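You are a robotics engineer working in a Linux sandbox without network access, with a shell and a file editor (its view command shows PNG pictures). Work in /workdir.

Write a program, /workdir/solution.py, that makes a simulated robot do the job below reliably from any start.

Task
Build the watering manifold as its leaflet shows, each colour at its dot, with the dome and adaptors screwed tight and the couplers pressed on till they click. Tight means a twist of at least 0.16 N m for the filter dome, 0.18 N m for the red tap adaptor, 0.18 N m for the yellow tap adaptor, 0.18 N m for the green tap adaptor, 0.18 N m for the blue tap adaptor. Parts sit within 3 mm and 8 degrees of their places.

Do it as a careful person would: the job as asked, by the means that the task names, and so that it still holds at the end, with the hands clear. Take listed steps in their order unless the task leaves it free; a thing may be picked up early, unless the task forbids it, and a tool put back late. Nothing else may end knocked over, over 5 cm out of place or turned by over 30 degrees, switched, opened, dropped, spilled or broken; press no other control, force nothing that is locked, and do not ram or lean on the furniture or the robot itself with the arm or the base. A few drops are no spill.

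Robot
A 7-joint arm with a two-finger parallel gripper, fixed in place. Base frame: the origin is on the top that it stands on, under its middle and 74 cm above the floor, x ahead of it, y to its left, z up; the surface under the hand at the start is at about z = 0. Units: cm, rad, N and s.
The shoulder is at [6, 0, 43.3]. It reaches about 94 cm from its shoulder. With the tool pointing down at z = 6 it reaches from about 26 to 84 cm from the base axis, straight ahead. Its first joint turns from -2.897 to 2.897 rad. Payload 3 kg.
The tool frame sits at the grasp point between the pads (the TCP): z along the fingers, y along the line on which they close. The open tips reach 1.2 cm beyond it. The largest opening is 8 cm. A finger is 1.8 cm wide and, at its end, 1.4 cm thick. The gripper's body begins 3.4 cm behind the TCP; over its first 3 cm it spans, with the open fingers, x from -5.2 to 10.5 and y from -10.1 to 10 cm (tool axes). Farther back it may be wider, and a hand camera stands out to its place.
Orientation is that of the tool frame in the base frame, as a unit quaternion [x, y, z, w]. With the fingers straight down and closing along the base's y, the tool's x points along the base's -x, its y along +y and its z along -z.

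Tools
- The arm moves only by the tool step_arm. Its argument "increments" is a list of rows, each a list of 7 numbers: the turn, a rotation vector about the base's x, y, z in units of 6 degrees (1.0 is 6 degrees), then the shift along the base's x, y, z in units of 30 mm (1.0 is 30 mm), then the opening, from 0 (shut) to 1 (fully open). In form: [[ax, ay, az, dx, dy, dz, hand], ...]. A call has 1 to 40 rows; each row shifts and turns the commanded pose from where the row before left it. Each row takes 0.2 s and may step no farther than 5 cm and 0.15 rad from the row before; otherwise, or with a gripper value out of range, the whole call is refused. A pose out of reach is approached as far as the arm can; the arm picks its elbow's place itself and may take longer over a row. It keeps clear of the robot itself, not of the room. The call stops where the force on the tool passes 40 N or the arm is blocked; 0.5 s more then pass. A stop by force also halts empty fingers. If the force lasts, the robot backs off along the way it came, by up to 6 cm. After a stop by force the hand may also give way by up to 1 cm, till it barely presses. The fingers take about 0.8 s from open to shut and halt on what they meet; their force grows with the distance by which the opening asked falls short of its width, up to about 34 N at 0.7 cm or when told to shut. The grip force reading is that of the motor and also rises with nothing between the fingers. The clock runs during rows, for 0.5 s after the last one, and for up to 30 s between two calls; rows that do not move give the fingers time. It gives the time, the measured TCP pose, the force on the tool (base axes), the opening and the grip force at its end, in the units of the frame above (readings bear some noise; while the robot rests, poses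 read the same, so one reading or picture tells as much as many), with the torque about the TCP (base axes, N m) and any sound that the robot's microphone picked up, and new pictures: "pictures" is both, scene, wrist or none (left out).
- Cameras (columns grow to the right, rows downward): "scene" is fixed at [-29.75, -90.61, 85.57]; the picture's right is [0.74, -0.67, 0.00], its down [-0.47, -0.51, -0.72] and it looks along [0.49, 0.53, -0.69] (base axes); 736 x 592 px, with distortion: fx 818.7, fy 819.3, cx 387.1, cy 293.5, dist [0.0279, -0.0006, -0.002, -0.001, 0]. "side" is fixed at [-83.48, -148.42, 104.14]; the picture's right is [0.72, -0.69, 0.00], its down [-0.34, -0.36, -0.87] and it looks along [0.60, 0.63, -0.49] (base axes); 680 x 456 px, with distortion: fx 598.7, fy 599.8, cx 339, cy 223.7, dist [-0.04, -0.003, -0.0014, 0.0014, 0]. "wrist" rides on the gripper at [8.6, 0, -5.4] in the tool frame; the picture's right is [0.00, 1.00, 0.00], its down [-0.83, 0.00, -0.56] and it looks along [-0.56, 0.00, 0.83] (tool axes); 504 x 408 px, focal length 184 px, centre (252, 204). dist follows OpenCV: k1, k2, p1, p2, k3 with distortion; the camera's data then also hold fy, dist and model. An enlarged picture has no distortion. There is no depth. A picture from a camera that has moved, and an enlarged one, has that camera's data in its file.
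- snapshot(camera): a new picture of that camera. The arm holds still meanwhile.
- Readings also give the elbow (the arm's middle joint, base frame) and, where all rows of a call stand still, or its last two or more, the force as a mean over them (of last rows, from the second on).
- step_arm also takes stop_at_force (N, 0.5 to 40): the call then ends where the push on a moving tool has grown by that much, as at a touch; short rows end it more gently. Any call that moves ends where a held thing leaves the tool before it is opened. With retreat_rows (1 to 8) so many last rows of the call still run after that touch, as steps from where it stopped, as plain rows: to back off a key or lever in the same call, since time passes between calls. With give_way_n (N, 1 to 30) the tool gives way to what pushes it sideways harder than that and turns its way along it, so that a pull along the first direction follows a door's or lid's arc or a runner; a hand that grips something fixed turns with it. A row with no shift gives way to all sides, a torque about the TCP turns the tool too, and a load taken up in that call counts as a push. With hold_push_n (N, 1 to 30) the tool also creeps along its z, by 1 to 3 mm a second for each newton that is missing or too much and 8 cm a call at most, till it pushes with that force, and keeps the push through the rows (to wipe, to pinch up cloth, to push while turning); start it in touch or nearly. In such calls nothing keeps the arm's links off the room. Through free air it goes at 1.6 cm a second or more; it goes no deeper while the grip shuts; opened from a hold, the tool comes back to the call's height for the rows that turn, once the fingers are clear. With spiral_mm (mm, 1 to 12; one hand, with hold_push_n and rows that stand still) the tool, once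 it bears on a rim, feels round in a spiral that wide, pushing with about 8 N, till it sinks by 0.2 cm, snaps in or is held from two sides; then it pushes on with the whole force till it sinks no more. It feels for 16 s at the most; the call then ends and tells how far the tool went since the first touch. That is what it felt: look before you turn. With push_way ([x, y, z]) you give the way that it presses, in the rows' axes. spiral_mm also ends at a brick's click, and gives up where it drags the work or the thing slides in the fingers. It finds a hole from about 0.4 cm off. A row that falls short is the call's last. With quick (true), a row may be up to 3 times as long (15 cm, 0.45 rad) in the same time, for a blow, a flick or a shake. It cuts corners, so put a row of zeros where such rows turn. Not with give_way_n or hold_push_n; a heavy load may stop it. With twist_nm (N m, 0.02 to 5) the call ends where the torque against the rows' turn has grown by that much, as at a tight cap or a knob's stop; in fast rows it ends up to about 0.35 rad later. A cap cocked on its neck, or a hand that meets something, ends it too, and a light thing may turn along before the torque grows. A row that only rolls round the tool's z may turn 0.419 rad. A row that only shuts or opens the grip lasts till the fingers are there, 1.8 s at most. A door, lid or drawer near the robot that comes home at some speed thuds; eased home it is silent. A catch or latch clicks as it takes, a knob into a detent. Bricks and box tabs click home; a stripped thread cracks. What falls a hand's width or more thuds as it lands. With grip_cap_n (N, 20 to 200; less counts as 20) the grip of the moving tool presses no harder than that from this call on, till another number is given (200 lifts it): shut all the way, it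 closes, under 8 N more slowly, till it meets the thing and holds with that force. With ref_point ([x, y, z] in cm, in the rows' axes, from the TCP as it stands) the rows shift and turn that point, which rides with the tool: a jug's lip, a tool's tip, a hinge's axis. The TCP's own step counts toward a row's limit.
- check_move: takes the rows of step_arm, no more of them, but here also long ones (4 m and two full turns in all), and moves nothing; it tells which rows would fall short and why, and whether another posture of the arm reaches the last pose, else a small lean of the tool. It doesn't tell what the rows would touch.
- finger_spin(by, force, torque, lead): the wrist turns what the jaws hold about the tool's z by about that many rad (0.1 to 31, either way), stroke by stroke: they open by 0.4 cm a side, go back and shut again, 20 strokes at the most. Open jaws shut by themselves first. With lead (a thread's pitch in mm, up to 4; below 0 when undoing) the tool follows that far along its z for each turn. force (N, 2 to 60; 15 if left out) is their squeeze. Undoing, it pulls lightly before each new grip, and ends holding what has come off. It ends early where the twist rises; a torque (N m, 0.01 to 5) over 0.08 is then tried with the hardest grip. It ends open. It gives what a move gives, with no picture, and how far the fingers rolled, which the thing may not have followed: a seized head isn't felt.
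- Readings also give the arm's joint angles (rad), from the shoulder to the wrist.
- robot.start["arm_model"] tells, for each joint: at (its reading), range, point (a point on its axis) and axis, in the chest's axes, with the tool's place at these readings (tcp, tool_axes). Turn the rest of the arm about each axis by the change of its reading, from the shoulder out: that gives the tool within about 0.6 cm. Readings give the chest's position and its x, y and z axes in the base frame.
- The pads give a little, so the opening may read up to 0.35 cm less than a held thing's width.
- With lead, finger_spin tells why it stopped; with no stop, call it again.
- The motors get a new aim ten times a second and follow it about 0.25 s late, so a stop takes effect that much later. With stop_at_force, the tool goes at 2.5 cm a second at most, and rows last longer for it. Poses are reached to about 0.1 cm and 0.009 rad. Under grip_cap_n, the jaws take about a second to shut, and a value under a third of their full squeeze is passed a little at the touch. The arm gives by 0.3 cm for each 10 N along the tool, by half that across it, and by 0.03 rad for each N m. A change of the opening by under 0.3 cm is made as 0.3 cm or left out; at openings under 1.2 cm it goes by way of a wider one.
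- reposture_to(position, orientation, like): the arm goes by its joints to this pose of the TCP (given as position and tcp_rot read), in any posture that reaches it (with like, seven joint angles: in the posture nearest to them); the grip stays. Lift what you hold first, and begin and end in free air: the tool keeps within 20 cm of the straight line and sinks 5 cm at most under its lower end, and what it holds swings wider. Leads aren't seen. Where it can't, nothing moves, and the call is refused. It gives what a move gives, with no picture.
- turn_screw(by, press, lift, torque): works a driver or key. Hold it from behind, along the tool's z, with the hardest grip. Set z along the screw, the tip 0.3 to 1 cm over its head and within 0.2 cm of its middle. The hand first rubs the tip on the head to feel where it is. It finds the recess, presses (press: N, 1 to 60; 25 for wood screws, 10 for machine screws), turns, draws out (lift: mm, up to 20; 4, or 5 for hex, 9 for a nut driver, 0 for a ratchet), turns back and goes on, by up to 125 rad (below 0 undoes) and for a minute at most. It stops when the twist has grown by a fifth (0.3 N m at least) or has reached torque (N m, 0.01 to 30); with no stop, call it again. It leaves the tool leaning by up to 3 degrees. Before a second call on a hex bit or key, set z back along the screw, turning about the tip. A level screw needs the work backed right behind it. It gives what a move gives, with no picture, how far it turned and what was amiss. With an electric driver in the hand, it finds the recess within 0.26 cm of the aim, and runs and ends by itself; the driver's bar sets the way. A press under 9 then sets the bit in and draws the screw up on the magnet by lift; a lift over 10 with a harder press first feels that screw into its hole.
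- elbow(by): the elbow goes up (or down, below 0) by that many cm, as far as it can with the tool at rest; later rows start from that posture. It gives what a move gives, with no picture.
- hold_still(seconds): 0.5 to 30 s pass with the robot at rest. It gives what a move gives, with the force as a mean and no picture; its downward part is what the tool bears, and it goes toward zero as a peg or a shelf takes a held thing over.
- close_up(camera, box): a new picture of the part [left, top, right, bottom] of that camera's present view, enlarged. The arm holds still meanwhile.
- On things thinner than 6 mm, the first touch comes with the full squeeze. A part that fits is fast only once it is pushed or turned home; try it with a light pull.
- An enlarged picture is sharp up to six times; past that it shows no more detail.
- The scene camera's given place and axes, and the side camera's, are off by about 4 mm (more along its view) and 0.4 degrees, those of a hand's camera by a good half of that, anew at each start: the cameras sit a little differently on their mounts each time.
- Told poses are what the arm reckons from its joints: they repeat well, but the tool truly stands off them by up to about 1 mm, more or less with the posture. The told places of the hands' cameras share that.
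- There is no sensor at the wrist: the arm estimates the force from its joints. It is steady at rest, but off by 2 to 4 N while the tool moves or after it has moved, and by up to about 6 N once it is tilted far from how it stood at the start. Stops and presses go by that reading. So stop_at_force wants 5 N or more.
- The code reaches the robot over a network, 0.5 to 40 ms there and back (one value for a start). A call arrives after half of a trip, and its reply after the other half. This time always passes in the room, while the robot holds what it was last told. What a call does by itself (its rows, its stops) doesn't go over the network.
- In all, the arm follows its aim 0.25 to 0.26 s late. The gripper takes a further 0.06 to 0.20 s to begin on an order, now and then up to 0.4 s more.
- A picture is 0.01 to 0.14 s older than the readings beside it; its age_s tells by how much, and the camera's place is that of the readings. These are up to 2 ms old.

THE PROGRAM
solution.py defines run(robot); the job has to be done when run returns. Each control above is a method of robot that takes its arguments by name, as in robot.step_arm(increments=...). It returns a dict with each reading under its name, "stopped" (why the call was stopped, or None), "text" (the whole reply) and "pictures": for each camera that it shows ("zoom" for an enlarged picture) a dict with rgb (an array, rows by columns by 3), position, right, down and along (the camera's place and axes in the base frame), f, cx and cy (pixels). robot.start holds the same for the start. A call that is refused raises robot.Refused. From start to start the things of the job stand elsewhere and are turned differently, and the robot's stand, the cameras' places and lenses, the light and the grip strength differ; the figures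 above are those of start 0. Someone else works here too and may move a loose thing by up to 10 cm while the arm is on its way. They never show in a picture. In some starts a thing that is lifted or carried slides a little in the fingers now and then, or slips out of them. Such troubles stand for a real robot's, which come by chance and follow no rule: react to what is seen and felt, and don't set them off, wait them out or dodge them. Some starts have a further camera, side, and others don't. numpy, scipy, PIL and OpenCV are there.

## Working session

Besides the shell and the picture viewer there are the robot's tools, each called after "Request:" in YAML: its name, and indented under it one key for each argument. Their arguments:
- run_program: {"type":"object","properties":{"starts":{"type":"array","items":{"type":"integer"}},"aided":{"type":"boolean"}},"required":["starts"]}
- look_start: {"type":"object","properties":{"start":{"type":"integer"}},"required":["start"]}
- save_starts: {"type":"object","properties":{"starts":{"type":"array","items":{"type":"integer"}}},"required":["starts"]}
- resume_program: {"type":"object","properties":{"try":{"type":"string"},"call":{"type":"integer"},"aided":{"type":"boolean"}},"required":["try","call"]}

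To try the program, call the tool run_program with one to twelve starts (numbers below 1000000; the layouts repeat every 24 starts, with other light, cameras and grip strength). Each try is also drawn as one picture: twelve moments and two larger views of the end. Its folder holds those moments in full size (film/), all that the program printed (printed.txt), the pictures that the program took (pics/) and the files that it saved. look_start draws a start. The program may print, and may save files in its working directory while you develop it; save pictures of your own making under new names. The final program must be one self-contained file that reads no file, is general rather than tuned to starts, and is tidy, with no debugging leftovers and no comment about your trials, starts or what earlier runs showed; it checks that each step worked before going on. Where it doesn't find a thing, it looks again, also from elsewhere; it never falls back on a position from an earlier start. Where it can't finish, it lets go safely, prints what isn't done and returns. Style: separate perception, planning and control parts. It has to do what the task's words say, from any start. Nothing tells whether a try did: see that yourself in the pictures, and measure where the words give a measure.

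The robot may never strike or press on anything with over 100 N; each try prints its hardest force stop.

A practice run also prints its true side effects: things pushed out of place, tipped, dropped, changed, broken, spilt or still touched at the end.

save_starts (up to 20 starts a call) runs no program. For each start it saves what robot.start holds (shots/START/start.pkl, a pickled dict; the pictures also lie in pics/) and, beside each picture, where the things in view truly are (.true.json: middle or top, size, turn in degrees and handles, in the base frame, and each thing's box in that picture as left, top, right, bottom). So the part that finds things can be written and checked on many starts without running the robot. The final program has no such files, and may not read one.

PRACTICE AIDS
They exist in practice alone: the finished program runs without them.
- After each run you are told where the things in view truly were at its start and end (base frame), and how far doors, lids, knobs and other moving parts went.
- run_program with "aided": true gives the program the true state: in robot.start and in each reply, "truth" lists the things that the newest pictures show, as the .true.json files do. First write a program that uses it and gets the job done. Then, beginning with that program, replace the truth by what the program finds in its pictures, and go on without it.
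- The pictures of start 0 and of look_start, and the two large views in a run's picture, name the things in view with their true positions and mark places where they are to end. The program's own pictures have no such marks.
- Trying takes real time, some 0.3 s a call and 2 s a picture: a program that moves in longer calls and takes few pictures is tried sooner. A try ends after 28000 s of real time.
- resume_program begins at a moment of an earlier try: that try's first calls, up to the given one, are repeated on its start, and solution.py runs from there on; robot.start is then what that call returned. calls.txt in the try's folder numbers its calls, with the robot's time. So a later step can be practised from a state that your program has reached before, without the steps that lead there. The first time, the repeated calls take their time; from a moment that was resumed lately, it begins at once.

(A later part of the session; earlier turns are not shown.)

```bash
cd /workdir/dev && cat src/22_parts.py
```

```text
# ======================================================================================
# Perception: the parts
# ======================================================================================

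@cache
def material(shape):
    """A raster over (height, radius), 50 cells a cm, of what lies well inside a shape."""
    mirrored = np.vstack([shape.profile, shape.profile[::-1] * (-1, 1)])
    raster = np.zeros((int(shape.length * 50) + 51, 400), np.uint8)
    cv2.fillPoly(raster, [np.round(mirrored * 50 + (200, 25)).astype(np.int32)], 1)
    return cv2.erode(raster, np.ones((5, 5), np.uint8))[:, 200:] > 0


class Sketch:
    """What an eye sees of a shape at a pose: points along its edges and spread over its faces."""

    AROUND = 36

    def __init__(self, shape, frame, eye, occluders=()):
        self.shape, self.frame, self.occluders = shape, frame, occluders
        self.eye = carry(inverse(frame), eye)
        self.bearing = np.arctan2(self.eye[1], self.eye[0])
        self.runs = np.diff(shape.profile, axis=0)
        self.normals = unit(self.runs[:, ::-1] * (1, -1))
        self.angles = self.bearing + (np.arange(self.AROUND) + 0.5) * 2 * np.pi / self.AROUND

    @staticmethod
    def turned(spots, angles):
        return np.stack(np.broadcast_arrays(spots[..., 0] * np.cos(angles), spots[..., 0] * np.sin(angles),
                                            spots[..., 1]), axis=-1)

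    def facing(self, points, faces):
        return np.sum(self.turned(self.normals[faces, None], self.angles) * unit(self.eye - points), axis=-1)

    def in_sight(self, points):
        raster = material(self.shape)
        steps = np.linspace(0.04, 1, 26)[:, None] * np.hypot(self.shape.length, 2 * self.shape.radius)
        along = points[:, None] + steps * unit(self.eye - points)[:, None]
        rows = np.clip(along[..., 2] * 50 + 25.5, 0, len(raster) - 1).astype(int)
        columns = np.minimum(np.hypot(along[..., 0], along[..., 1]) * 50 + 0.5, raster.shape[1] - 1).astype(int)
        return ~raster[rows, columns].any(axis=1) & ~hidden(carry(self.frame, self.eye), carry(self.frame, points),
                                                            self.occluders)

    def edges(self):
        """Points, directions and weighted lengths of the visible edges, in the part's frame."""
        corners = np.arange(1, len(self.runs))
        points = self.turned(self.shape.profile[corners, None], self.angles)
        below, above = self.facing(points, corners - 1) > 0, self.facing(points, corners) > 0
        paints = np.array([corner[2] for corner in self.shape.outline])
        bend = 1 - np.sum(self.normals[corners - 1] * self.normals[corners], axis=1)
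        plain = np.where(paints[corners - 1] != paints[corners], 1.0, 0.45 * np.minimum(bend, 1))
        weights = np.where(below ^ above, 1.0, (below & above) * plain[:, None])
        weights = weights * self.shape.profile[corners, :1] * 2 * np.pi / self.AROUND
        directions = np.broadcast_to(self.turned(X[:2], self.angles + np.pi / 2), points.shape)
        pieces = [(points[weights > 0], directions[weights > 0], weights[weights > 0]), *self.flanks()]
        points, directions, weights = map(np.concatenate, zip(*pieces))
        seen = self.in_sight(points)
        slant = np.linalg.norm(np.cross(directions, unit(self.eye - points)), axis=-1)
        return points[seen], directions[seen], (weights * slant)[seen]

    def flanks(self):
        """The lines along which the round faces turn away from the eye."""
        for start, run, normal in zip(self.shape.profile, self.runs, self.normals):
            grazing = (start @ normal - normal[1] * self.eye[2]) / (normal[0] * np.hypot(*self.eye[:2]) + 1e-9)
            if normal[0] > 0.1 and abs(grazing) < 1:
                spots, share = self.along_face(start, run, 0.25)
                for angle in self.bearing + np.arccos(grazing) * np.array([-1, 1]):
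                    yield (self.turned(spots, angle), np.tile(unit(self.turned(run, angle)), (len(spots), 1)),
                           np.full(len(spots), share))

    @staticmethod
    def along_face(start, run, spacing):
        count = int(np.linalg.norm(run) / spacing) + 1
        return start + (np.arange(count)[:, None] + 0.5) / count * run, np.linalg.norm(run) / count

    def faces(self):
        """Points, paints and apparent areas on the visible faces, in the part's frame."""
        bands = [(face, spot, share) for face in range(len(self.runs))
                 for spots, share in [self.along_face(self.shape.profile[face], self.runs[face], 0.6)] for spot in spots]
        faces, spots, shares = map(np.array, zip(*bands))
        points = self.turned(spots[:, None], self.angles)
        areas = self.facing(points, faces) * (spots[:, 0] * shares)[:, None] * 2 * np.pi / self.AROUND
        paints = np.repeat([PAINTS.index(self.shape.outline[face][2]) for face in faces], self.AROUND)
        upward = (self.turned(self.normals[faces, None], self.angles) @ self.frame[2, :3]).ravel()
        points, areas = points.reshape(-1, 3), areas.ravel()
        white = np.flatnonzero(paints == PAINTS.index('white'))
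        paints[white[self.in_shade(points[white]) | (upward[white] < 0.6)]] = PAINTS.index('grey')
        seen = np.flatnonzero(areas > 0)
        seen = seen[self.in_sight(points[seen])]
        return points[seen], paints[seen], areas[seen]

    def in_shade(self, points):
        points = carry(self.frame, points)
        return hidden(points + 6 * Z, points, self.occluders if len(points) else ())


PAINTS = ('own', 'orange', 'black', 'white', 'light', 'pale', 'grey', 'dim')


def paint_evidence(tints, colour):
    """For each paint, how much each pixel speaks for it rather than for the bench: -1 to 1."""
    vivid = ramp(tints.saturation, 0.2, 0.35)
    bright = ramp(tints.light, 1.0, 1.3) * (1 - vivid)
    pale = bright * ramp(tints.saturation, 0.015, 0.04) * tints.near_hue(-150, 40)
    own = tints.vivid(colour) if colour else 0 * vivid
    return np.array([2 * own - 1,
                     1.5 * tints.vivid('orange') - 0.5,
                     1.5 * ramp(tints.light, 0.7, 0.45) * (1 - vivid) - 0.5,
                     1.3 * bright - 0.3 - 0.7 * vivid,
                     0.5 * bright - vivid,
                     pale + 0.5 * bright - 0.5,
                     -vivid,
                     0 * vivid], np.float32)


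class Fitter:
    """Finds the pose of a part in a small piece of a view."""

    BINS = 8
    EDGE_WORTH = 0.6

    def __init__(self, view, target, radius, scale, grey=None, occluders=()):
        self.patch = view.patch(target, radius, scale)
        self.scale, self.occluders = scale, list(occluders)
        self.grey = self.bench_grey() if grey is None else grey
        self.tints = Tints(self.patch.rgb, self.grey)
        smooth = cv2.GaussianBlur(np.log(self.patch.rgb / self.grey + 0.25), (0, 0), 1.0)
        self.slopes = [np.nan_to_num(cv2.Sobel(smooth, -1, dx, 1 - dx, scale=1 / 8)) for dx in (1, 0)]

    def bench_grey(self):
        size = self.patch.size[0]
        pixels = np.stack(np.meshgrid(*[np.arange(0.5, size, 4)] * 2), axis=-1)
        bare = ~hidden(self.patch.eye, self.patch.on_level(pixels, 0.05), self.occluders)
        return usual_grey(self.patch.rgb[::4, ::4][bare] if bare.mean() > 0.15 else self.patch.rgb)

    def contrast(self, slopes, normals):
        """How plain an edge with these normals is, from 0 to 1."""
        across = np.linalg.norm(slopes[0] * normals[..., :1] + slopes[1] * normals[..., 1:], axis=-1)
        along = np.linalg.norm(slopes[1] * normals[..., :1] - slopes[0] * normals[..., 1:], axis=-1)
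        return np.maximum(across - 0.7 * along, 0)

    @cached_property
    def edge_evidence(self):
        angles = np.arange(self.BINS) * np.pi / self.BINS
        contrast = np.array([self.contrast(self.slopes, np.array([np.cos(a), np.sin(a)], np.float32)) for a in angles])
        return np.array([cv2.dilate(layer / (layer + 0.04), np.ones((2, 2))) for layer in contrast]) - 0.3

    def edge_pixels(self, sketch):
        points, directions, weights = sketch.edges()
        pixels = self.patch.project(carry(sketch.frame, points))
        ahead = unit(self.patch.project(carry(sketch.frame, points + 0.01 * directions)) - pixels)
        return points, pixels, ahead[:, ::-1] * (1, -1), weights

    def agreement(self, shape, frame, evidence, shifts=np.zeros((1, 2), int)):
        """The evidence for a pose under each shift in pixels, and the most that there could be."""
        def gather(layers, which, pixels, weights):
            places = np.clip(np.nan_to_num(pixels).astype(int) + shifts[:, None], 0, self.patch.size[0] - 1)
            return layers[which, places[..., 1], places[..., 0]] @ weights

        sketch = Sketch(shape, frame, self.patch.eye, self.occluders)
        points, paints, areas = sketch.faces()
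        _, pixels, normals, weights = self.edge_pixels(sketch)
        bins = np.round(np.arctan2(normals[:, 1], normals[:, 0]) * self.BINS / np.pi).astype(int) % self.BINS
        total = (gather(evidence, paints, self.patch.project(carry(frame, points)), areas)
                 + self.EDGE_WORTH * gather(self.edge_evidence, bins, pixels, weights))
        most = areas @ np.array([1, 1, 1, 1, 0.5, 1, 0, 0])[paints] + self.EDGE_WORTH * 0.6 * weights.sum()
        return total, most + 0.2

    def refine(self, shape, frame, freedoms, reaches=(0.3, 0.2, 0.12, 0.08)):
        """Draw a pose onto the picture's edges. A freedom is a shift and a turn about the part's middle."""
        freedoms = np.array(freedoms, float)
        for reach in reaches:
            points, pixels, normals, weights = self.edge_pixels(Sketch(shape, frame, self.patch.eye, self.occluders))
            if len(points) < 12:
                break
            gaps, plainness = self.nearest_edges(pixels, normals, reach)
            middle, points = carry(frame, shape.middle), carry(frame, points)
            moved = points + 0.01 * (freedoms[:, None, :3] + np.cross(freedoms[:, None, 3:], points - middle))
            rates = np.sum((self.patch.project(moved) - pixels) * normals, axis=-1).T / (0.01 * self.scale)
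            change = np.zeros(len(freedoms))
            for spread in (reach, reach / 2, reach / 3):
                trust = weights * plainness / (1 + ((gaps - rates @ change) / spread) ** 2) ** 2
                change = np.linalg.solve(rates.T * trust @ rates + 0.004 * np.eye(len(change)), rates.T * trust @ gaps)
            shift, turn = np.split(change @ freedoms, 2)
            frame = pose(Rotation.from_rotvec(turn).as_matrix(), middle + shift) @ shifted(frame, -middle)
        return frame

    def nearest_edges(self, pixels, normals, reach):
        """How far along each normal the likeliest edge lies, in cm, and how plain it is."""
        offsets = np.linspace(-reach, reach, 2 * int(reach * self.scale) + 5)
        places = pixels[:, None] + offsets[:, None] * self.scale * normals[:, None]
        contrast = np.nan_to_num(self.contrast([lookup(slope, places) for slope in self.slopes], normals[:, None]))
        before, middle, after = contrast[:, :-2], contrast[:, 1:-1], contrast[:, 2:]
        worth = (middle >= np.maximum(before, after)) * middle / (middle + 0.04) * np.exp(-(offsets[1:-1] / reach) ** 2)
        best = np.arange(len(pixels)), worth.argmax(axis=1)
        between = (after[best] - before[best]) / (2 * (2 * middle[best] - before[best] - after[best]) + 1e-9)
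        return offsets[1:-1][best[1]] + np.clip(between, -0.5, 0.5) * (offsets[1] - offsets[0]), worth[best]

    def candidates(self, shape, colour, frames, reach, keep):
        """The best of these poses, each with the best shift across the view: (evidence, pose, shift in px)."""
        steps = np.arange(-int(reach * self.scale), int(reach * self.scale) + 1, max(int(0.14 * self.scale), 1))
        shifts = np.array(list(product(steps, steps)))
        evidence, found = paint_evidence(self.tints, colour), []
        for frame in frames:
            total, _ = self.agreement(shape, frame, evidence, shifts)
            found.append((total.max(), frame, shifts[total.argmax()]))
        return sorted(found, key=lambda candidate: -candidate[0])[:keep]

    def moved(self, shape, frame, pixel):
        """A pose shifted on its level till the part's middle is seen at a pixel."""
        middle = carry(frame, shape.middle)
        return shifted(frame, self.patch.on_level(pixel, middle[2]) - middle)

    def judge(self, shape, colour, frame):
        total, most = self.agreement(shape, frame, paint_evidence(self.tints, colour))
        return total[0], Part(shape, colour, frame, total[0] / (most + 0.1 * shape.length * shape.radius))


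# Freedoms of a fit, each a shift and a turn.
ON_BENCH = np.array([(1, 0, 0, 0, 0, 0), (0, 1, 0, 0, 0, 0), (0, 0, 0, 0, 0, 0.5)])


def in_the_way(eye, target, radius, solids):
    """Those of the solids that may hide something within a radius of the target."""
    line = np.linspace(eye, target, 30)
    return [solid for solid in solids if (solid.distance(line) < np.linspace(1, radius + 1, 30)).any()]


def identify(view, target, shapes, colour, solids, level=0.0):
    """The part of one of these shapes that best explains what rests on a level near the line of sight to a target."""
    occluders = in_the_way(view.eye, target, 6.0, solids)
    rough = Fitter(view, target, 7.0, 14, occluders=occluders)
    found = []
    for shape in shapes:
        frames = [rough.moved(shape, shape.resting(target, np.radians(tilt), heading, level), rough.patch.centre)
                  for tilt in shape.rests for heading in (np.arange(0, 2 * np.pi, np.pi / 12) if tilt % 180 else [0])]
        for _, frame, shift in rough.candidates(shape, colour, frames, 1.2 + 0.3 * shape.length, 5):
            frame = rough.moved(shape, frame, rough.patch.centre + shift)
            found.append(rough.judge(shape, colour, rough.refine(shape, frame, ON_BENCH, (0.35, 0.2))))
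    found.sort(key=lambda candidate: -candidate[0])
    fine = Fitter(view, target, 7.0, 28, rough.grey, occluders)
    return max((fine.judge(part.shape, colour, fine.refine(part.shape, part.pose, ON_BENCH, (0.2, 0.12, 0.08)))
                for _, part in found[:4]), key=lambda candidate: candidate[0])[1]


def fit_in_hand(view, tool, held, opening, grey):
    """A held part, given and returned in the tool's frame, as it has slid or turned between the pads."""
    shape, frame = held.shape, tool @ held.pose
    fitter = Fitter(view, carry(frame, shape.middle), shape.length / 2 + 3, 36, grey, hand_solids(tool, opening))
    across, closing, along = tool[:3, :3].T
    freedoms = [np.r_[across, 0, 0, 0], np.r_[along, 0, 0, 0], np.r_[0.3 * closing, 0, 0, 0], np.r_[0, 0, 0, 0.3 * closing]]
    starts = [tool @ pose(spin(Y, pitch), (0, 0, slide)) @ held.pose
              for pitch in np.linspace(-0.4, 0.4, 5) for slide in np.linspace(-1.2, 1.2, 13)]
    starts = [frame] + [start for _, start, _ in fitter.candidates(shape, held.colour, starts, 0, 4)]
    part = max((fitter.judge(shape, held.colour, fitter.refine(shape, start, freedoms)) for start in starts),
               key=lambda candidate: candidate[0])[1]
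    return replace(part, pose=inverse(tool) @ part.pose)


def fit_on_seat(view, part, solids, grey):
    """A part that should sit on its seat, at the height at which it is seen."""
    shape = part.shape
    fitter = Fitter(view, part.middle, shape.length / 2 + 3, 36, grey, in_the_way(view.eye, part.middle, 4, solids))
    starts = [shifted(part.pose, height * Z) for height in np.arange(-0.3, 2.4, 0.15)]
    freedoms = np.diag([0.1, 0.1, 1, 0, 0, 0])[:3]
    return max((fitter.judge(shape, part.colour, fitter.refine(shape, start, freedoms, (0.15, 0.1, 0.08)))
                for _, start, _ in fitter.candidates(shape, part.colour, starts, 0, 3)),
               key=lambda candidate: candidate[0])[1]
```

```bash
cd /workdir/dev && cat src/23_stock.py src/24_eyes.py src/30_arm.py src/31_paths.py
```

```text
# ======================================================================================
# Perception: taking stock of the bench, and the cameras
# ======================================================================================

@dataclass
class Spot:
    """Something seen on the bench, with the shapes and the colour that it may have."""
    place: np.ndarray
    shapes: tuple
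    colour: str = None


class Overview:
    """A wide view of the hand camera, laid flat on the bench."""

    STEP = 0.2
    LEVEL = 1.6

    def __init__(self, view, world):
        self.view, self.world = view, world
        middle = carry(inverse(world.bench), view.eye)[:2]
        span = min(1.5 * view.eye[2], 50)
        self.grid = level_grid(world.bench, np.maximum(middle - span, (-BENCH_HALF_WIDTH, BENCH_FRONT)),
                               np.minimum(middle + span, (BENCH_HALF_WIDTH, BENCH_BACK)), self.STEP, self.LEVEL)
        self.clear = self.sees(self.grid)
        rgb = np.where(self.clear[..., None], view.colours(self.grid), np.nan)
        self.tints = Tints(rgb, self.background(rgb))

    def sees(self, points):
        """Whether points are in the picture, sharp enough, and not behind anything that is known to be there."""
        world, offset = self.world, points - self.view.eye
        distance = np.linalg.norm(offset, axis=-1)
        seen = self.view.shows(points, 5) & (distance < 54) & (-offset[..., 2] > 0.6 * distance)
        print_on_plate = [post(world.manifold, DOT_RADIUS, 0, self.LEVEL, *dot[:2]) for dot in DOTS]
        print_on_plate.append(box(world.manifold, (-16.7, -4.7, 0), (-10.3, -3.3, self.LEVEL)))
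        masks = [replace(solid, margin=solid.margin + 0.4)
                 for solid in world.pipework() + print_on_plate + [world.leaflet()] + BODY]
        masks.append(box(world.bench, (-LEAFLET_WIDTH / 2 - 1, -1, 0), (LEAFLET_WIDTH / 2 + 1, BENCH_BACK, 2)))
        seen[seen] = ~hidden(self.view.eye, points[seen], masks)
        return seen

    def background(self, rgb):
        """The bench's own grey at each place, which changes slowly with the light."""
        coarse = rgb[::4, ::4].copy()
        coarse[self.world.plate().distance(self.grid[::4, ::4]) < 1.5] = np.nan
        coarse = np.where(np.isnan(coarse), usual_grey(coarse), coarse)
        smooth = cv2.blur(cv2.medianBlur(coarse.astype(np.uint8), 25).astype(np.float32), (7, 7))
        return cv2.resize(smooth, rgb.shape[1::-1]) + 1

    @cached_property
    def wood(self):
        tints = self.tints
        mask = (tints.near_hue(HUES['wood'], 9) > 0.5) & (tints.saturation > 0.12) & (tints.saturation < 0.55)
        return max(blobs(mask, 20 / self.STEP ** 2), key=np.sum, default=None)

    def block(self):
        """A box round the wooden block and whether all of it is in view, or None."""
        if self.wood is None:
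            return None
        middle, size, degrees = cv2.minAreaRect(self.grid[self.wood][:, :2].astype(np.float32))
        half = np.array(size) / 2
        whole = self.clear[cv2.dilate(self.wood.astype(np.uint8), np.ones((5, 5))) > 0].all()
        return box(flat_pose(*middle, np.radians(degrees)), (*-half, 0), (*half, BLOCK_HEIGHT)), whole

    def spots(self):
        """The places where something stands out from the bench, the surest kinds first."""
        tints = self.tints
        off_wood = True if self.wood is None else cv2.dilate(self.wood.astype(np.uint8), np.ones((7, 7))) == 0
        kinds = [(tints.vivid(colour) > 0.6, 1.0, (ADAPTOR, COUPLER), colour) for colour in COLOURS]
        kinds += [((tints.light > 1.2) & (tints.saturation < 0.17), 0.8, (INSERT, SCREEN, DOME), None),
                  ((tints.near_hue(HUES['orange'], 9) > 0.5) & (tints.saturation > 0.17) & off_wood, 0.4, (SCREEN,), None)]
        return [Spot(self.grid[blob].mean(axis=0), shapes, colour) for mask, least, shapes, colour in kinds
                for blob in blobs(mask & self.clear, least / self.STEP ** 2)
                if blob.sum() < 70 / self.STEP ** 2 and (INSERT not in shapes or self.stands_out(blob))]

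    def stands_out(self, blob):
        """Whether a blob is lighter than the bench on nearly all sides."""
        near, far = (cv2.dilate(blob.astype(np.uint8), np.ones((size, size))) > 0 for size in (5, 11))
        around = self.tints.light[far & ~near & self.clear]
        return len(around) > 0.5 * np.sum(far & ~near) and self.tints.light[blob].mean() > 1.13 * np.percentile(around, 75)

    def explains(self, part, spot):
        beyond = spot.place + 2 * unit(spot.place - self.view.eye)
        return spot.colour in (None, part.colour) and hidden(self.view.eye, beyond, part.solids(0.5))


class Eyes:
    """Takes the pictures, and makes up for the error in the hand camera's told pose."""

    FINGER_ROW = 0.61

    def __init__(self, robot, tool):
        self.robot = robot
        self.lens = View.of(robot.start['pictures']['wrist'])
        self.lens.clear_rows = self.FINGER_ROW * self.lens.size[1]
        self.mount = inverse(tool) @ self.lens.camera
        self.error = pose()

    def expected(self, tool):
        """The hand camera's view from a pose of the tool, without a fresh picture."""
        return replace(self.lens, camera=tool @ self.mount @ self.error)

    def fixed(self):
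        return [View.of(self.robot.snapshot(camera=name)['pictures'][name])
                for name in self.robot.start['pictures'] if name != 'wrist']

    def wide(self):
        view = View.of(self.robot.snapshot(camera='wrist')['pictures']['wrist'])
        return replace(view, camera=view.camera @ self.error, clear_rows=self.lens.clear_rows)

    def close(self, tool, target, radius):
        """An enlarged picture of what lies within a radius of the target."""
        lens = self.expected(tool)
        pixels = lens.project(carry(axis_pose(target, target - lens.eye), ring(radius, 0, 12)))
        low, high = np.nanmin(pixels, axis=0), np.nanmax(pixels, axis=0)
        half = np.clip(np.max((high - low) / lens.size), 1 / 6, 1) * lens.size / 2
        middle = np.clip((low + high) / 2, half, lens.size - half)
        reply = self.robot.close_up(camera='wrist', box=np.r_[middle - half, middle + half].tolist())
        view = View.of(reply['pictures']['zoom'])
        return replace(view, camera=view.camera @ self.error)


# ======================================================================================
# Planning: the arm's kinematics and what it may touch
# ======================================================================================

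SHOULDER = np.array([6.0, 0.0, 43.3])
UPPER_ARM = np.array([8.25, 0.0, 31.6])
FOREARM = np.array([-8.25, 0.0, 38.4])
WRIST_TO_TCP = np.array([-8.8, 0.0, 20.7])
JOINT_AXES = (Z, Y, Z, Y, Z, Y, Z)
FULL_OPENING = 8.0

# Spheres that cover the links: (link, joint they are measured from, offset, radius).
LINK_SPHERES = (
    [(2, 0, (0, 0, z), 6.5) for z in (12, 19, 26)]
    + [(2, 1, (0, y, 0), 6.5) for y in (-5, 5)]
    + [(4, 2, (0, 0, z), 6.2) for z in (-31, -25, -19)]
    + [(4, 2, (0, y, z), 4.2) for y in (-6, 6) for z in (-14, -8)]
    + [(5, 2, (0, y, 0), 5.2) for y in (-6, 0, 6)]
    + [(5, 2, (-8.8, 0, z), 4.8) for z in (-4, 0, 4, 7.5)]
    + [(5, 2, (-4.4, y, 0), 4.5) for y in (-2, 2)])
LINK_RADII = np.array([sphere[3] for sphere in LINK_SPHERES])
OUTER_LINKS = np.array([sphere[1] == 2 and sphere[2][2] > -15 for sphere in LINK_SPHERES])

STAND = [box(pose(), (-19.8, -13.3, 6.8), (14.5, 22.2, 10.0)),
         post(pose(), 12.5, 0.0, 7.0),
         post(pose(), 4.0, 10.0, 150.0, x=-16.0, y=18.0)]
TRUNK = [box(pose(), (-10.0, -9.5, 10.0), (8.0, 9.5, 22.0)),
         post(pose(), 7.3, 10.0, 32.0, x=SHOULDER[0]),
         post(pose(), 11.5, 33.0, 50.0, x=SHOULDER[0])]
BODY = STAND + TRUNK


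def forward(joints):
    """The links' rotations, the places of shoulder, elbow and wrist, and the tool's pose."""
    joints = np.asarray(joints, float)
    rotations = [spin(Z, joints[..., 0])]
    for i in range(1, 7):
        rotations.append(rotations[-1] @ spin(JOINT_AXES[i], joints[..., i]))
    elbow = SHOULDER + rotations[2] @ UPPER_ARM
    wrist = elbow + rotations[3] @ FOREARM
    return rotations, (SHOULDER, elbow, wrist), pose(rotations[6], wrist + rotations[5] @ WRIST_TO_TCP)


def tool_pose(joints):
    return forward(joints)[2]


def postures(tools, rolls):
    """Joint angles for n tool poses and m angles of the last joint: (n, 4 m, 7), nan where none."""
    last = np.broadcast_to(rolls, (len(tools), np.shape(rolls)[-1]))
    link6 = tools[:, None, :3, :3] @ spin(Z, -last)
    reach = tools[:, None, :3, 3] - link6 @ WRIST_TO_TCP - SHOULDER
    upper, fore = np.linalg.norm(UPPER_ARM), np.linalg.norm(FOREARM)
    kink = np.arctan2(UPPER_ARM[0], UPPER_ARM[2]) - np.arctan2(FOREARM[0], FOREARM[2])
    in6 = np.einsum('nmij,nmi->nmj', link6, reach)
    found = []
    with np.errstate(invalid='ignore'):
        q4 = kink + np.arccos((np.sum(reach ** 2, axis=-1) - upper ** 2 - fore ** 2) / (2 * upper * fore))
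        in4 = spin(Y, -q4) @ UPPER_ARM + FOREARM
        swing = np.arccos(in4[..., 2] / np.hypot(in6[..., 0], in6[..., 2]))
    for side in (1, -1):
        q6 = wrapped(side * swing - np.arctan2(in6[..., 0], in6[..., 2]))
        in5 = (spin(Y, q6) @ in6[..., None])[..., 0]
        q5 = wrapped(np.arctan2(0, in4[..., 0]) - np.arctan2(in5[..., 1], in5[..., 0]))
        link3 = link6 @ spin(Y, -q6) @ spin(Z, -q5) @ spin(Y, -q4)
        for lean in (1, -1):
            q1 = np.arctan2(lean * link3[..., 1, 2], lean * link3[..., 0, 2])
            q2 = lean * np.arccos(np.clip(link3[..., 2, 2], -1, 1))
            q3 = np.arctan2(lean * link3[..., 2, 1], -lean * link3[..., 2, 0])
            found.append(np.stack([q1, q2, q3, q4, q5, q6, last], axis=-1))
    return np.concatenate(found, axis=1)


def lattice(low, high, step):
    """Points on the faces of a box."""
    axes = [np.linspace(a, b, max(2, int(np.ceil((b - a) / step)) + 1)) for a, b in zip(low, high)]
    points = np.array(list(product(*axes)))
    return points[(np.isclose(points, low) | np.isclose(points, high)).any(axis=1)]


@cache
def hand_pieces(opening):
    """The two fingers, the palm, and the fittings and camera beside it, as point sets in the tool frame."""
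    tip = lattice((-0.95, 0, -0.55), (0.95, 1.45, 1.2), 0.9)
    shank = np.vstack([lattice((-1.0, y, z), (1.0, y + 0.8, z), 1.0) for y, z in ((1.2, -1.4), (1.8, -2.3), (1.8, -3.2))])
    finger = np.vstack([tip, shank]) + (0, opening / 2, 0)
    palm = np.vstack([lattice((-1.9, -10.1, -3.4), (1.9, 10.1, -3.4), 1.05)]
                     + [lattice((-x, -10.2, z), (x, 10.2, z), 1.9) for x, z in ((2.25, -5.5), (2.55, -8), (2.85, -11))])
    camera = carry(pose(spin(Y, -0.6), (9.3, 0, -6.65)), lattice((-1.3,) * 3, (1.3,) * 3, 1.3))
    return [finger, finger * (1, -1, 1), palm, camera,
            lattice((-5.2, -2.0, -8.3), (-2.9, 2.0, -4.5), 1.35),
            np.linspace((3.0, 0, -9.0), (8.0, 0, -6.8), 5),
            lattice((-3.5, -9.0, -15.0), (3.5, 10.4, -11.5), 3.3)]


def clearance(points, solids, radii=0.0):
    """The least distance from each of n point clouds (n, m, 3) to the solids."""
    least = np.full(len(points), np.inf)
    middle = points.mean(axis=1)
    spread = np.max(np.linalg.norm(points - middle[:, None], axis=-1) + radii, axis=1)
    for solid in solids:
        near = solid.distance(middle) - spread < np.minimum(least, 6.0)
        if near.any():
            least[near] = np.minimum(least[near], (solid.distance(points[near]) - radii).min(axis=1))
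    return np.minimum(least, 6.0)


def hand_clearance(tools, opening, solids):
    """The least distance from the hand to the solids, for a stack of tool poses of any shape."""
    flat = tools.reshape(-1, 4, 4)
    gaps = [clearance(carry(flat, piece), solids) for piece in hand_pieces(opening)]
    return np.min(gaps, axis=0).reshape(tools.shape[:-2])


def hand_solids(tool, opening):
    """The fingers and the palm, as things that hide what lies behind them."""
    fingers = [((-0.95, 0, -0.55), (0.95, 1.45, 1.2)), ((-1.05, 0.3, -3.4), (1.05, 2.6, -0.55))]
    return [box(tool, (-2.0, -10.2, -6.0), (2.0, 10.2, -3.4))] + [
        box(tool @ pose(spin(Z, side)) @ pose(position=(0, opening / 2, 0)), low, high, margin=0.05)
        for side in (0, np.pi) for low, high in fingers]


def link_centres(joints):
    rotations, anchors, _ = forward(joints)
    return np.stack([anchors[joint] + rotations[link] @ np.array(offset, float)
                     for link, joint, offset, _ in LINK_SPHERES], axis=-2)


def arm_clearance(joints, solids):
    centres = link_centres(joints)
    return np.minimum(clearance(centres, solids + STAND + [BENCH_TOP], LINK_RADII),
                      clearance(centres[:, OUTER_LINKS], TRUNK, LINK_RADII[OUTER_LINKS]))


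class Kinematics:
    """Chooses postures for tool poses and finds free ways between postures."""

    LIMIT_MARGIN = 0.07
    ARM_MARGIN = 1.0

    def __init__(self, arm_model):
        self.low, self.high = np.array(arm_model['range'], float).T

    def strain(self, joints):
        """How awkward a posture is; infinite beyond the joints' ends."""
        room = np.minimum(joints - self.low, self.high - joints) - self.LIMIT_MARGIN
        cost = (np.sum(np.square(np.maximum(0.35 - room, 0) / 0.28), axis=-1)
                + 0.25 * joints[..., 2] ** 2 + 0.3 * joints[..., 4] ** 2
                + 6 * np.maximum(-0.45 - joints[..., 1], 0) + 2 * np.maximum(0.9 - joints[..., 3], 0))
        with np.errstate(invalid='ignore'):
            return np.where((room > 0).all(axis=-1) & (joints[..., 3] > 0.62), cost, np.inf)

    def solve(self, strokes, solids, near=None, pull=0.15, roll=0.0):
        """The best postures along each stroke of tool poses (n, k, 4, 4), and their cost.

        They leave the last joint room to roll on by `roll`."""
        count, length = strokes.shape[:2]
        rolls = np.arange(self.low[6], self.high[6] - roll, 0.06)
        joints = postures(strokes.reshape(-1, 4, 4), rolls).reshape(count, length, 4 * len(rolls), 7).swapaxes(1, 2)
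        cost = self.strain(joints).max(axis=2)
        if length > 1:
            cost = cost + 3 * np.maximum(np.abs(np.diff(joints, axis=2)).max(axis=(2, 3)) - 0.35, 0)
        if near is not None:
            cost = cost + pull * np.linalg.norm(joints[:, :, 0] - near, axis=-1)
        cost = np.nan_to_num(cost, nan=np.inf, posinf=np.inf)
        best, best_cost = np.zeros((count, length, 7)), np.full(count, np.inf)
        for choice in np.argsort(cost, axis=1).T[:24:2]:
            unsolved = np.flatnonzero(np.isinf(best_cost) & np.isfinite(cost[np.arange(count), choice]))
            if not len(unsolved):
                break
            tried = joints[unsolved, choice[unsolved]]
            free = arm_clearance(tried.reshape(-1, 7), solids).reshape(-1, length).min(axis=1) > self.ARM_MARGIN
            best[unsolved[free]] = tried[free]
            best_cost[unsolved[free]] = cost[unsolved[free], choice[unsolved[free]]]
        return best, best_cost

    def leg_is_free(self, start, goal, solids, layer, opening, load):
        """Whether the straight way between two postures keeps clear, easing off near its ends."""
        joints = np.linspace(start, goal, int(np.abs(goal - start).max() / 0.03) + 3)
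        tools = tool_pose(joints)
        from_start, to_goal = (np.linalg.norm(tools[:, :3, 3] - end[:3, 3], axis=1) for end in tools[[0, -1]])

        def keeps(gap, wanted, rise=0.15):
            eased = np.minimum(gap[0] + rise * from_start, gap[-1] + rise * to_goal) - 0.25
            return (gap >= np.minimum(wanted, eased)).all()

        return (keeps(hand_clearance(tools, opening, [layer]), 1.0, 0.05) and keeps(arm_clearance(joints, solids), 1.5)
                and keeps(hand_clearance(tools, opening, solids + BODY), 2.0)
                and (load is None or keeps(clearance(carry(tools, load), solids + BODY + [layer]), 2.0)))

    def raised(self, joints, height, solids, inward=0.0):
        """A posture near the given one with the tool at a height, and drawn in towards the shoulder."""
        tool = tool_pose(joints)
        outward = (tool[:3, 3] - SHOULDER) * (1, 1, 0)
        radius = np.linalg.norm(outward)
        goal = shifted(tool, max(height - tool[2, 3], 0) * Z + inward * (38 - radius) * unit(outward))
        found, cost = self.solve(goal[None, None], solids, near=joints, pull=3.0)
        return found[0, 0] if np.isfinite(cost[0]) else None

    def way(self, start, goal, solids, layer, opening, load=None):
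        """Postures that lead from start to goal, as low as the things on the bench allow; or None."""
        def free(a, b):
            return self.leg_is_free(a, b, solids, layer, opening, load)

        def roomy(joints):
            return (joints is not None and np.isfinite(self.strain(joints))
                    and hand_clearance(tool_pose(joints), opening, solids + BODY + [layer]) > 1.0
                    and arm_clearance(joints[None], solids)[0] > self.ARM_MARGIN)

        if free(start, goal):
            return [goal]
        trees = [[start]], [[goal]]
        for side, via in self.vias(start, goal, solids):
            if not roomy(via):
                continue
            branches = sorted(trees[side], key=lambda branch: self.length(branch + [via]))
            branch = next((branch + [via] for branch in branches[:5] if free(branch[-1], via)), None)
            if branch is None:
                continue
            trees[side].append(branch)
            for way in sorted((branch + other[::-1] for other in trees[1 - side]), key=self.length)[:5]:
                if free(via, way[len(branch)]):
                    return way[::1 - 2 * side][1:]
        return None

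    def vias(self, start, goal, solids):
        """Postures to go by, each with the end (0 or 1) that it is tried from: above the ends, then anywhere."""
        for height, inward in product((12, 16, 21, 27, 34, 42), (0.0, 0.6)):
            yield from enumerate(self.raised(end, height, solids, inward) for end in (start, goal))
            yield 0, self.raised((start + goal) / 2, height, solids, inward)
        chance = np.random.default_rng(0)
        for count in range(400):
            via = start + chance.uniform(-0.1, 1.1, 7) * (goal - start) + chance.normal(0, 0.15 + count / 800, 7)
            yield count % 2, via

    @staticmethod
    def length(way):
        return np.linalg.norm(np.diff(way, axis=0), axis=1).sum()
```

```bash
cd /workdir/dev && cat src/32_plans.py
```

```text
# ======================================================================================
# Planning: grasps
# ======================================================================================

DOWN = np.diag([-1.0, 1.0, -1.0])
YAWS = np.radians(np.arange(0, 360, 15))
PAD_CENTRE = 0.32       # beyond the TCP
LIFT = 6.5              # of the hand over the pose in which it grasps or lets go
UPRIGHT = 0.12          # a part that is tilted less stands upright
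STROKE = np.pi / 2      # of the hand as it screws


@dataclass
class Grasps:
    """Tool poses that take hold of a part, with what each costs and the opening that they need."""
    tools: np.ndarray
    costs: np.ndarray
    opening: float
    tilt: float = None      # of the part's axis when it is set down; None if it is set down as it lay


def open_for(shape):
    return 2 * shape.radius + 2.0


def release_for(shape):
    return 2 * shape.radius + 0.9


def cramped(room, enough=2.0):
    return 3 * np.square(1 - np.minimum(room, enough) / enough)


def height_cost(tools, opening):
    """What it costs to have the hand so near the bench; infinite where it would touch."""
    lowest = (tools[..., 2, :3] @ np.vstack(hand_pieces(opening)).T).min(axis=-1) + tools[..., 2, 3]
    return np.where((lowest > 0.14) & (tools[..., 2, 2] < -0.5), cramped(lowest, 0.6), np.inf)


def grasp_cost(part, tools, opening):
    """What it costs to have the open hand so near the part and the bench, and so far from plumb."""
    costs = height_cost(tools, opening) + 2 * (1 + tools[..., 2, 2]) + 6 * tools[..., 2, 1] ** 2
    room = hand_clearance(tools[np.isfinite(costs)], opening, part.solids())
    costs[np.isfinite(costs)] += np.where(room > 0.25, cramped(room, 0.8), np.inf)
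    return costs


def best_of_rows(tools, costs):
    best = np.arange(len(tools)), costs.argmin(axis=1)
    return tools[best], costs[best]


def top_grasps(part):
    tools = pose(spin(Z, YAWS) @ DOWN, carry(part.pose, (0, 0, part.shape.hold)))
    return Grasps(tools, np.zeros(len(tools)), open_for(part.shape))


def pads_on_barrel(part, turns):
    """Tool poses (turns, places, 4, 4) with the pads on a part's barrel, and a cost for being off its middle."""
    bottom, top = part.shape.barrel
    rim = min(0.7, (top - bottom) / 2)
    heights = np.linspace(bottom + rim, top - rim, int((top - bottom) / 0.6) + 1)
    heights, rises = np.array(list(product(np.r_[heights, top - rim + np.array([0.25, 0.5])], (0, 0.2, 0.4, 0.55)))).T
    pads = heights[:, None] * part.axis + rises[:, None] * Z
    off = np.linalg.norm(pads - np.clip(pads @ part.axis, bottom + rim, top - rim)[:, None] * part.axis, axis=-1)
    pads = part.pose[:3, 3] + pads[off < 0.62]
    return pose(turns[:, None], pads - PAD_CENTRE * turns[:, None, :, 2]), 3 * off[off < 0.62] ** 2


def setting_down(part, tools, tilt):
    """For each grasp, the tool's pose that sets the part down over the origin with its axis at a tilt."""
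    if tilt is None:
        return shifted(tools, -part.middle * (1, 1, 0) - carry(part.pose, part.shape.hull)[:, 2].min() * Z)
    held = inverse(tools) @ part.pose
    pitch = np.arctan2(held[..., 0, 2], -held[..., 2, 2])
    turns = DOWN @ spin(Y, pitch - np.where(pitch < 0, -tilt, tilt))
    middle = turns @ carry(held, [part.shape.middle])[..., 0, :, None]
    return pose(turns, carry(part.shape.resting((0, 0), tilt, 0), part.shape.middle) - middle[..., 0])


def side_grasps(part):
    """Grasps square across the barrel, for each tilt at which they can set the part down, the most upright first."""
    turns = part.pose[:3, :3] @ np.array([spin(Z, roll) @ DOWN @ spin(Y, pitch) for roll, pitch in product(
        np.radians(np.arange(0, 360, 10)), np.radians(np.arange(-180, 180, 9)))])
    tools, costs = pads_on_barrel(part, turns[(turns[:, 2, 2] < -0.5) & (np.abs(turns[:, 2, 1]) < 0.4)])
    opening = open_for(part.shape)
    costs = costs + grasp_cost(part, tools, opening)
    for tilt in np.radians(part.shape.rests):
        puts = setting_down(part, tools, tilt)
        grasps = Grasps(*best_of_rows(tools, costs + height_cost(puts, opening) + 2 * (1 + puts[..., 2, 2])), opening, tilt)
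        if tilt < part.tilt + 0.8 and np.isfinite(grasps.costs).any():
            yield grasps


def skew_grasps(part):
    """Grasps askew or off centre, the mildest first. They may turn the part, and only serve to get it out of a corner."""
    yaws, pitches, rolls = np.radians(list(product(range(0, 360, 10), range(-54, 55, 18), (-11, 0, 11)))).T
    turns = spin(Z, yaws) @ DOWN @ spin(Y, pitches) @ spin(X, rolls)
    skews = np.arcsin(np.abs(turns[:, :, 1] @ part.axis))
    narrow = open_for(part.shape)
    for least, most, opening in ((0, 0.4, narrow), (0, 0.4, narrow + 2), (0.4, 0.8, narrow + 1), (0.8, 2.0, narrow + 3)):
        chosen, opening = (skews >= least) & (skews < most), min(opening, FULL_OPENING)
        if not chosen.any():
            continue
        tools, costs = pads_on_barrel(part, turns[chosen])
        tools, costs = best_of_rows(tools, costs + 0.3 * np.linalg.norm(tools[..., :3, 3] - part.middle, axis=-1)
                                    + height_cost(tools, opening))
        asides = np.array([-1, 0, 1]) * (opening - narrow) / 2
        tools = tools[:, None] @ pose(position=asides[:, None] * Y)
        costs = (costs + 3 * skews[chosen])[:, None] + 0.5 * np.abs(asides) + grasp_cost(part, tools, opening)
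        yield Grasps(tools.reshape(-1, 4, 4), costs.ravel(), opening)


def next_grasps(part):
    """A few unlike tool poses that would bring a part on."""
    if part.tilt < UPRIGHT:
        return top_grasps(part).tools[::8]
    grasps = next(side_grasps(part), None) or next(skew_grasps(part))
    sides = [np.where((grasps.tools[:, 2, 0] > 0) == camera_up, grasps.costs, np.inf) for camera_up in (True, False)]
    return grasps.tools[[side.argmin() for side in sides]]


# ======================================================================================
# Planning: looks, moves of parts, and the way onto a seat
# ======================================================================================

@dataclass
class Visit:
    """A pose of the tool down among the things, with the pose and posture above from which it is reached."""
    tool: np.ndarray
    hover: np.ndarray
    joints: np.ndarray
    cost: float


@dataclass
class Move:
    """How a part is picked up, and where it is set down; nowhere if it goes on to its seat."""
    part: Part
    opening: float
    pick: Visit
    place: Visit = None


class Planner:
    """Chooses what the hand does, from what is known of the world."""

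    ROOM = 0.35

    def __init__(self, kinematics, eyes, world):
        self.kinematics, self.eyes, self.world = kinematics, eyes, world
        self.whim = 0.0     # how much say chance has, so that what has failed is not tried over and over
        self.chance = np.random.default_rng(0)

    def whims(self, count):
        return self.whim * self.chance.random(count)

    def way(self, start, goal, opening, load=None):
        """Postures from start to goal, above whatever may lie on the bench unseen."""
        layer = replace(BENCH_TOP, margin=6.0 if load is None else 3.0)
        way = self.kinematics.way(start, goal, self.world.solids(), layer, opening, load)
        if way is None:
            raise Trouble('there is no free way for the arm')
        return way

    def reachable(self, strokes, costs, solids, near, pull=0.15, roll=0.0):
        """Visits for those strokes of tool poses, from hover to goal, that the arm can make; the best first."""
        order, visits = np.argsort(costs)[:np.isfinite(costs).sum()], []
        for start in range(0, len(order), 60):
            batch = order[start:start + 60]
            if visits and visits[0].cost < costs[batch[0]] + 0.5:
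                break
            joints, strains = self.kinematics.solve(strokes[batch], solids, near, pull, roll)
            visits += [Visit(stroke[-1], stroke[0], postures_along[0], cost) for stroke, postures_along, cost
                       in zip(strokes[batch], joints, costs[batch] + strains) if np.isfinite(cost)]
            visits.sort(key=lambda visit: visit.cost)
        return visits

    def look(self, target, distance, joints, side=None, outline=ring(3.0, 0, 8)):
        """A posture from which the hand camera sees a place, if asked from about a compass side; or None."""
        leans, bearings, distances, yaws = np.array(list(product(
            np.radians((0, -20, 20, -40, 40)), np.radians((5, 20, 35)), (distance, distance + 7), YAWS[::2]))).T
        turns = spin(Z, yaws) @ DOWN @ spin(Y, leans)
        sights = distances[:, None] * (spin(Y, -bearings) @ Z) + self.eyes.mount[:3, 3]
        tools = pose(turns, target - (turns @ sights[..., None])[..., 0])
        eyes = (tools @ self.eyes.mount)[:, :3, 3]
        costs = (2 * leans) ** 2 + (4 * (angle_between(eyes - target, Z) - 0.4)) ** 2 + 0.1 * (distances - distance)
        if side is not None:
            costs += 2 * wrapped(yaws + np.pi - side) ** 2
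        solids = self.world.solids()
        blockers = [solid for solid in [self.world.leaflet()] + self.world.pipework() + BODY
                    if solid.distance(target + outline).min() > 0]
        costs += 12 * hidden(eyes[:, None], target + outline, blockers).mean(axis=1)
        room = hand_clearance(tools, FULL_OPENING, solids + BODY + [replace(BENCH_TOP, margin=6.0)])
        visits = self.reachable(tools[:, None], np.where((room > 3) & (costs < 14), costs, np.inf), solids, joints, 0.4)
        return visits[0].joints if visits else None

    def descents(self, grasps, part, near, picking):
        """Visits to those tool poses that the open hand can come down to, straight down or along its fingers."""
        solids = self.world.solids(without=part)
        keep = np.flatnonzero(np.isfinite(grasps.costs))
        keep = keep[hand_clearance(grasps.tools[keep], grasps.opening, solids + BODY) > self.ROOM]
        tools, costs = grasps.tools[keep], grasps.costs[keep] + self.whims(len(keep))
        backs = tools[:, :3, 2] / tools[:, 2:3, 2]
        slanted = np.linalg.norm(backs, axis=1) > 1.04
        lifts = LIFT * np.vstack([np.tile(Z, (len(tools), 1)), backs[slanted]])
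        tools, costs = np.concatenate([tools, tools[slanted]]), np.r_[costs, costs[slanted] + 1.0]
        ways = shifted(tools[:, None], np.linspace(1, 0, 5)[:, None] * lifts[:, None])
        room = hand_clearance(ways, grasps.opening, solids + BODY).min(axis=1)
        costs = np.where(room > self.ROOM, costs + cramped(room), np.inf)
        if picking:
            costs += self.lifting_cost(part, ways, grasps.opening, solids + BODY)
        return self.reachable(ways[:, [0, -1]], costs, solids, near, pull=0.15 if picking else 0.4)

    def lifting_cost(self, part, ways, opening, solids):
        """Infinite where the hand would strike the part or the part something else; high where it is out of sight."""
        hull = carry(part.pose, part.shape.hull)
        lifts = ways[:, :, None, :3, 3] - ways[:, -1:, None, :3, 3]
        room = clearance((hull + lifts).reshape(-1, *hull.shape), solids).reshape(ways.shape[:2])
        free = ((room.min(axis=1) > np.minimum(room[:, -1] - 0.1, 0.5))
                & (hand_clearance(ways[:, :-1], opening, part.solids()).min(axis=1) > 0.25))
        eyes = (ways[:, 0] @ self.eyes.mount)[:, None, :3, 3]
        return np.where(free, 5 * hidden(eyes, hull, solids).mean(axis=1), np.inf)

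    def move_for(self, part, joints):
        """The move that brings a part nearest to its seat: onto it, upright, or to a better place; or None."""
        if part.tilt < UPRIGHT:
            grasps = top_grasps(part)
            picks = self.descents(grasps, part, joints, picking=True)
            if picks:
                return Move(part, grasps.opening, picks[0])
        return self.move_aside(part, joints)

    def move_aside(self, part, joints, away_from=None):
        """The move that sets a part down at a free place, as nearly upright as one grasp can; or None."""
        for grasps in chain(side_grasps(part), skew_grasps(part)):
            for pick in self.descents(grasps, part, joints, picking=True)[:2]:
                place = self.place_for(part, grasps, pick, away_from)
                if place:
                    return Move(part, grasps.opening, pick, place)
        return None

    def free_places(self, part, joints, away_from):
        """Places on the bench with room for a part, and their costs; the best first."""
        world = self.world
        spots = level_grid(world.bench, (-44, -42), (44.1, -3), 2.5, 0.0).reshape(-1, 3)
        room = np.min([solid.distance(spots + z * Z) for solid in world.solids(without=part) + BODY for z in (1, 7)],
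                      axis=0) - part.shape.length / 2
        reach = np.linalg.norm((spots - SHOULDER)[:, :2], axis=1)
        costs = (cramped(room, 6.0) + np.square(np.maximum(np.abs(reach - 46) - 8, 0) / 6) + self.whims(len(spots))
                 + 0.04 * np.linalg.norm(spots - tool_pose(joints)[:3, 3], axis=1)
                 + 0.02 * np.linalg.norm(spots - world.manifold[:3, 3], axis=1))
        usable = (room > 1.5) & (away_from is None or np.linalg.norm(spots - away_from, axis=1) > 18)
        order = np.argsort(np.where(usable, costs, np.inf))[:usable.sum()]
        return spots[order], costs[order]

    def place_for(self, part, grasps, pick, away_from=None):
        """A visit that sets a part down where its next grasp is easy, or None."""
        put = setting_down(part, pick.tool, grasps.tilt)
        onward = next_grasps(replace(part, pose=put @ inverse(pick.tool) @ part.pose))
        spots, costs = self.free_places(part, pick.joints, away_from)
        for batch in (slice(0, 24, 3), slice(24, 96, 8), slice(96, None, 16)):
            frames = pose(spin(Z, YAWS), spots[batch, None]).reshape(-1, 4, 4)
            prospects = np.minimum(self.prospects(frames[:, None] @ onward, part), 12 if batch.stop is None else np.inf)
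            places = Grasps(frames @ put, np.repeat(costs[batch], len(YAWS)) + prospects, grasps.opening)
            visits = self.descents(places, part, pick.joints, picking=False)
            if visits:
                return visits[0]
        return None

    def prospects(self, tools, part):
        """For each row of tool poses, the cost of the easiest."""
        flat, solids = tools.reshape(-1, 4, 4), self.world.solids(without=part)
        room = hand_clearance(flat, open_for(part.shape), solids + BODY)
        costs = np.where(room > 1.2, cramped(room, 3.0), np.inf)
        costs[room > 1.2] += 1.5 * self.kinematics.solve(flat[room > 1.2, None], solids)[1]
        return costs.reshape(tools.shape[:2]).min(axis=1)

    def seat_visit(self, seat, joints):
        """The way down onto a seat, with room for a whole stroke if it is screwed, from a hover that shows the dots.

        The hover is turned against the pose on the seat by as much as that takes."""
        world, solids = self.world, self.world.solids(without=seat)
        tools = top_grasps(world.on_seat(seat)).tools
        hovers = shifted(tools, (max(world.tallest(), seat.mouth) + 2.0 - seat.home) * Z)
        stroke = STROKE if seat.fastening == 'screw' else 0.0
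        room = hand_clearance(tools[:, None] @ pose(spin(Z, np.linspace(0, stroke, 13))), release_for(seat.shape),
                              solids + BODY).min(axis=1)
        dots = np.array([len(self.dots_in_view(hover, seat.shape)) for hover in hovers])
        turns = wrapped(YAWS[:, None] - YAWS)
        views = np.where((dots >= 2) & (turns > -0.01) & (turns < stroke + 0.01), 0.7 * (4 - dots) + 0.2 * turns, np.inf)
        costs = np.where(room > 0.15, cramped(room, 1.2) + views.min(axis=1), np.inf) + self.whims(len(tools))
        visits = self.reachable(np.stack([hovers, tools], axis=1), costs, solids, joints, roll=stroke + 0.3)
        if not visits:
            raise Trouble('the hand cannot get at the seat')
        best = np.abs(tools - visits[0].tool).sum(axis=(1, 2)).argmin()
        posture = visits[0].joints + np.eye(7)[6] * turns[best, views[best].argmin()]
        return replace(visits[0], hover=tool_pose(posture), joints=posture)

    def dots_in_view(self, tool, shape):
        """The numbers of the dots that the hand camera sees whole while the hand holds a part from above."""
        view = self.eyes.expected(tool)
        held = Part(shape, None, tool @ pose(DOWN, (0, 0, shape.hold)))
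        rims = carry(self.world.manifold, DOTS[:, None] + ring(DOT_RADIUS + 0.3, 0.05, 8))
        blockers = held.solids(0.2) + hand_solids(tool, 2 * shape.radius) + self.world.pipework()
        return np.flatnonzero((view.shows(rims, 4) & ~hidden(view.eye, rims, blockers)).all(axis=1))
```

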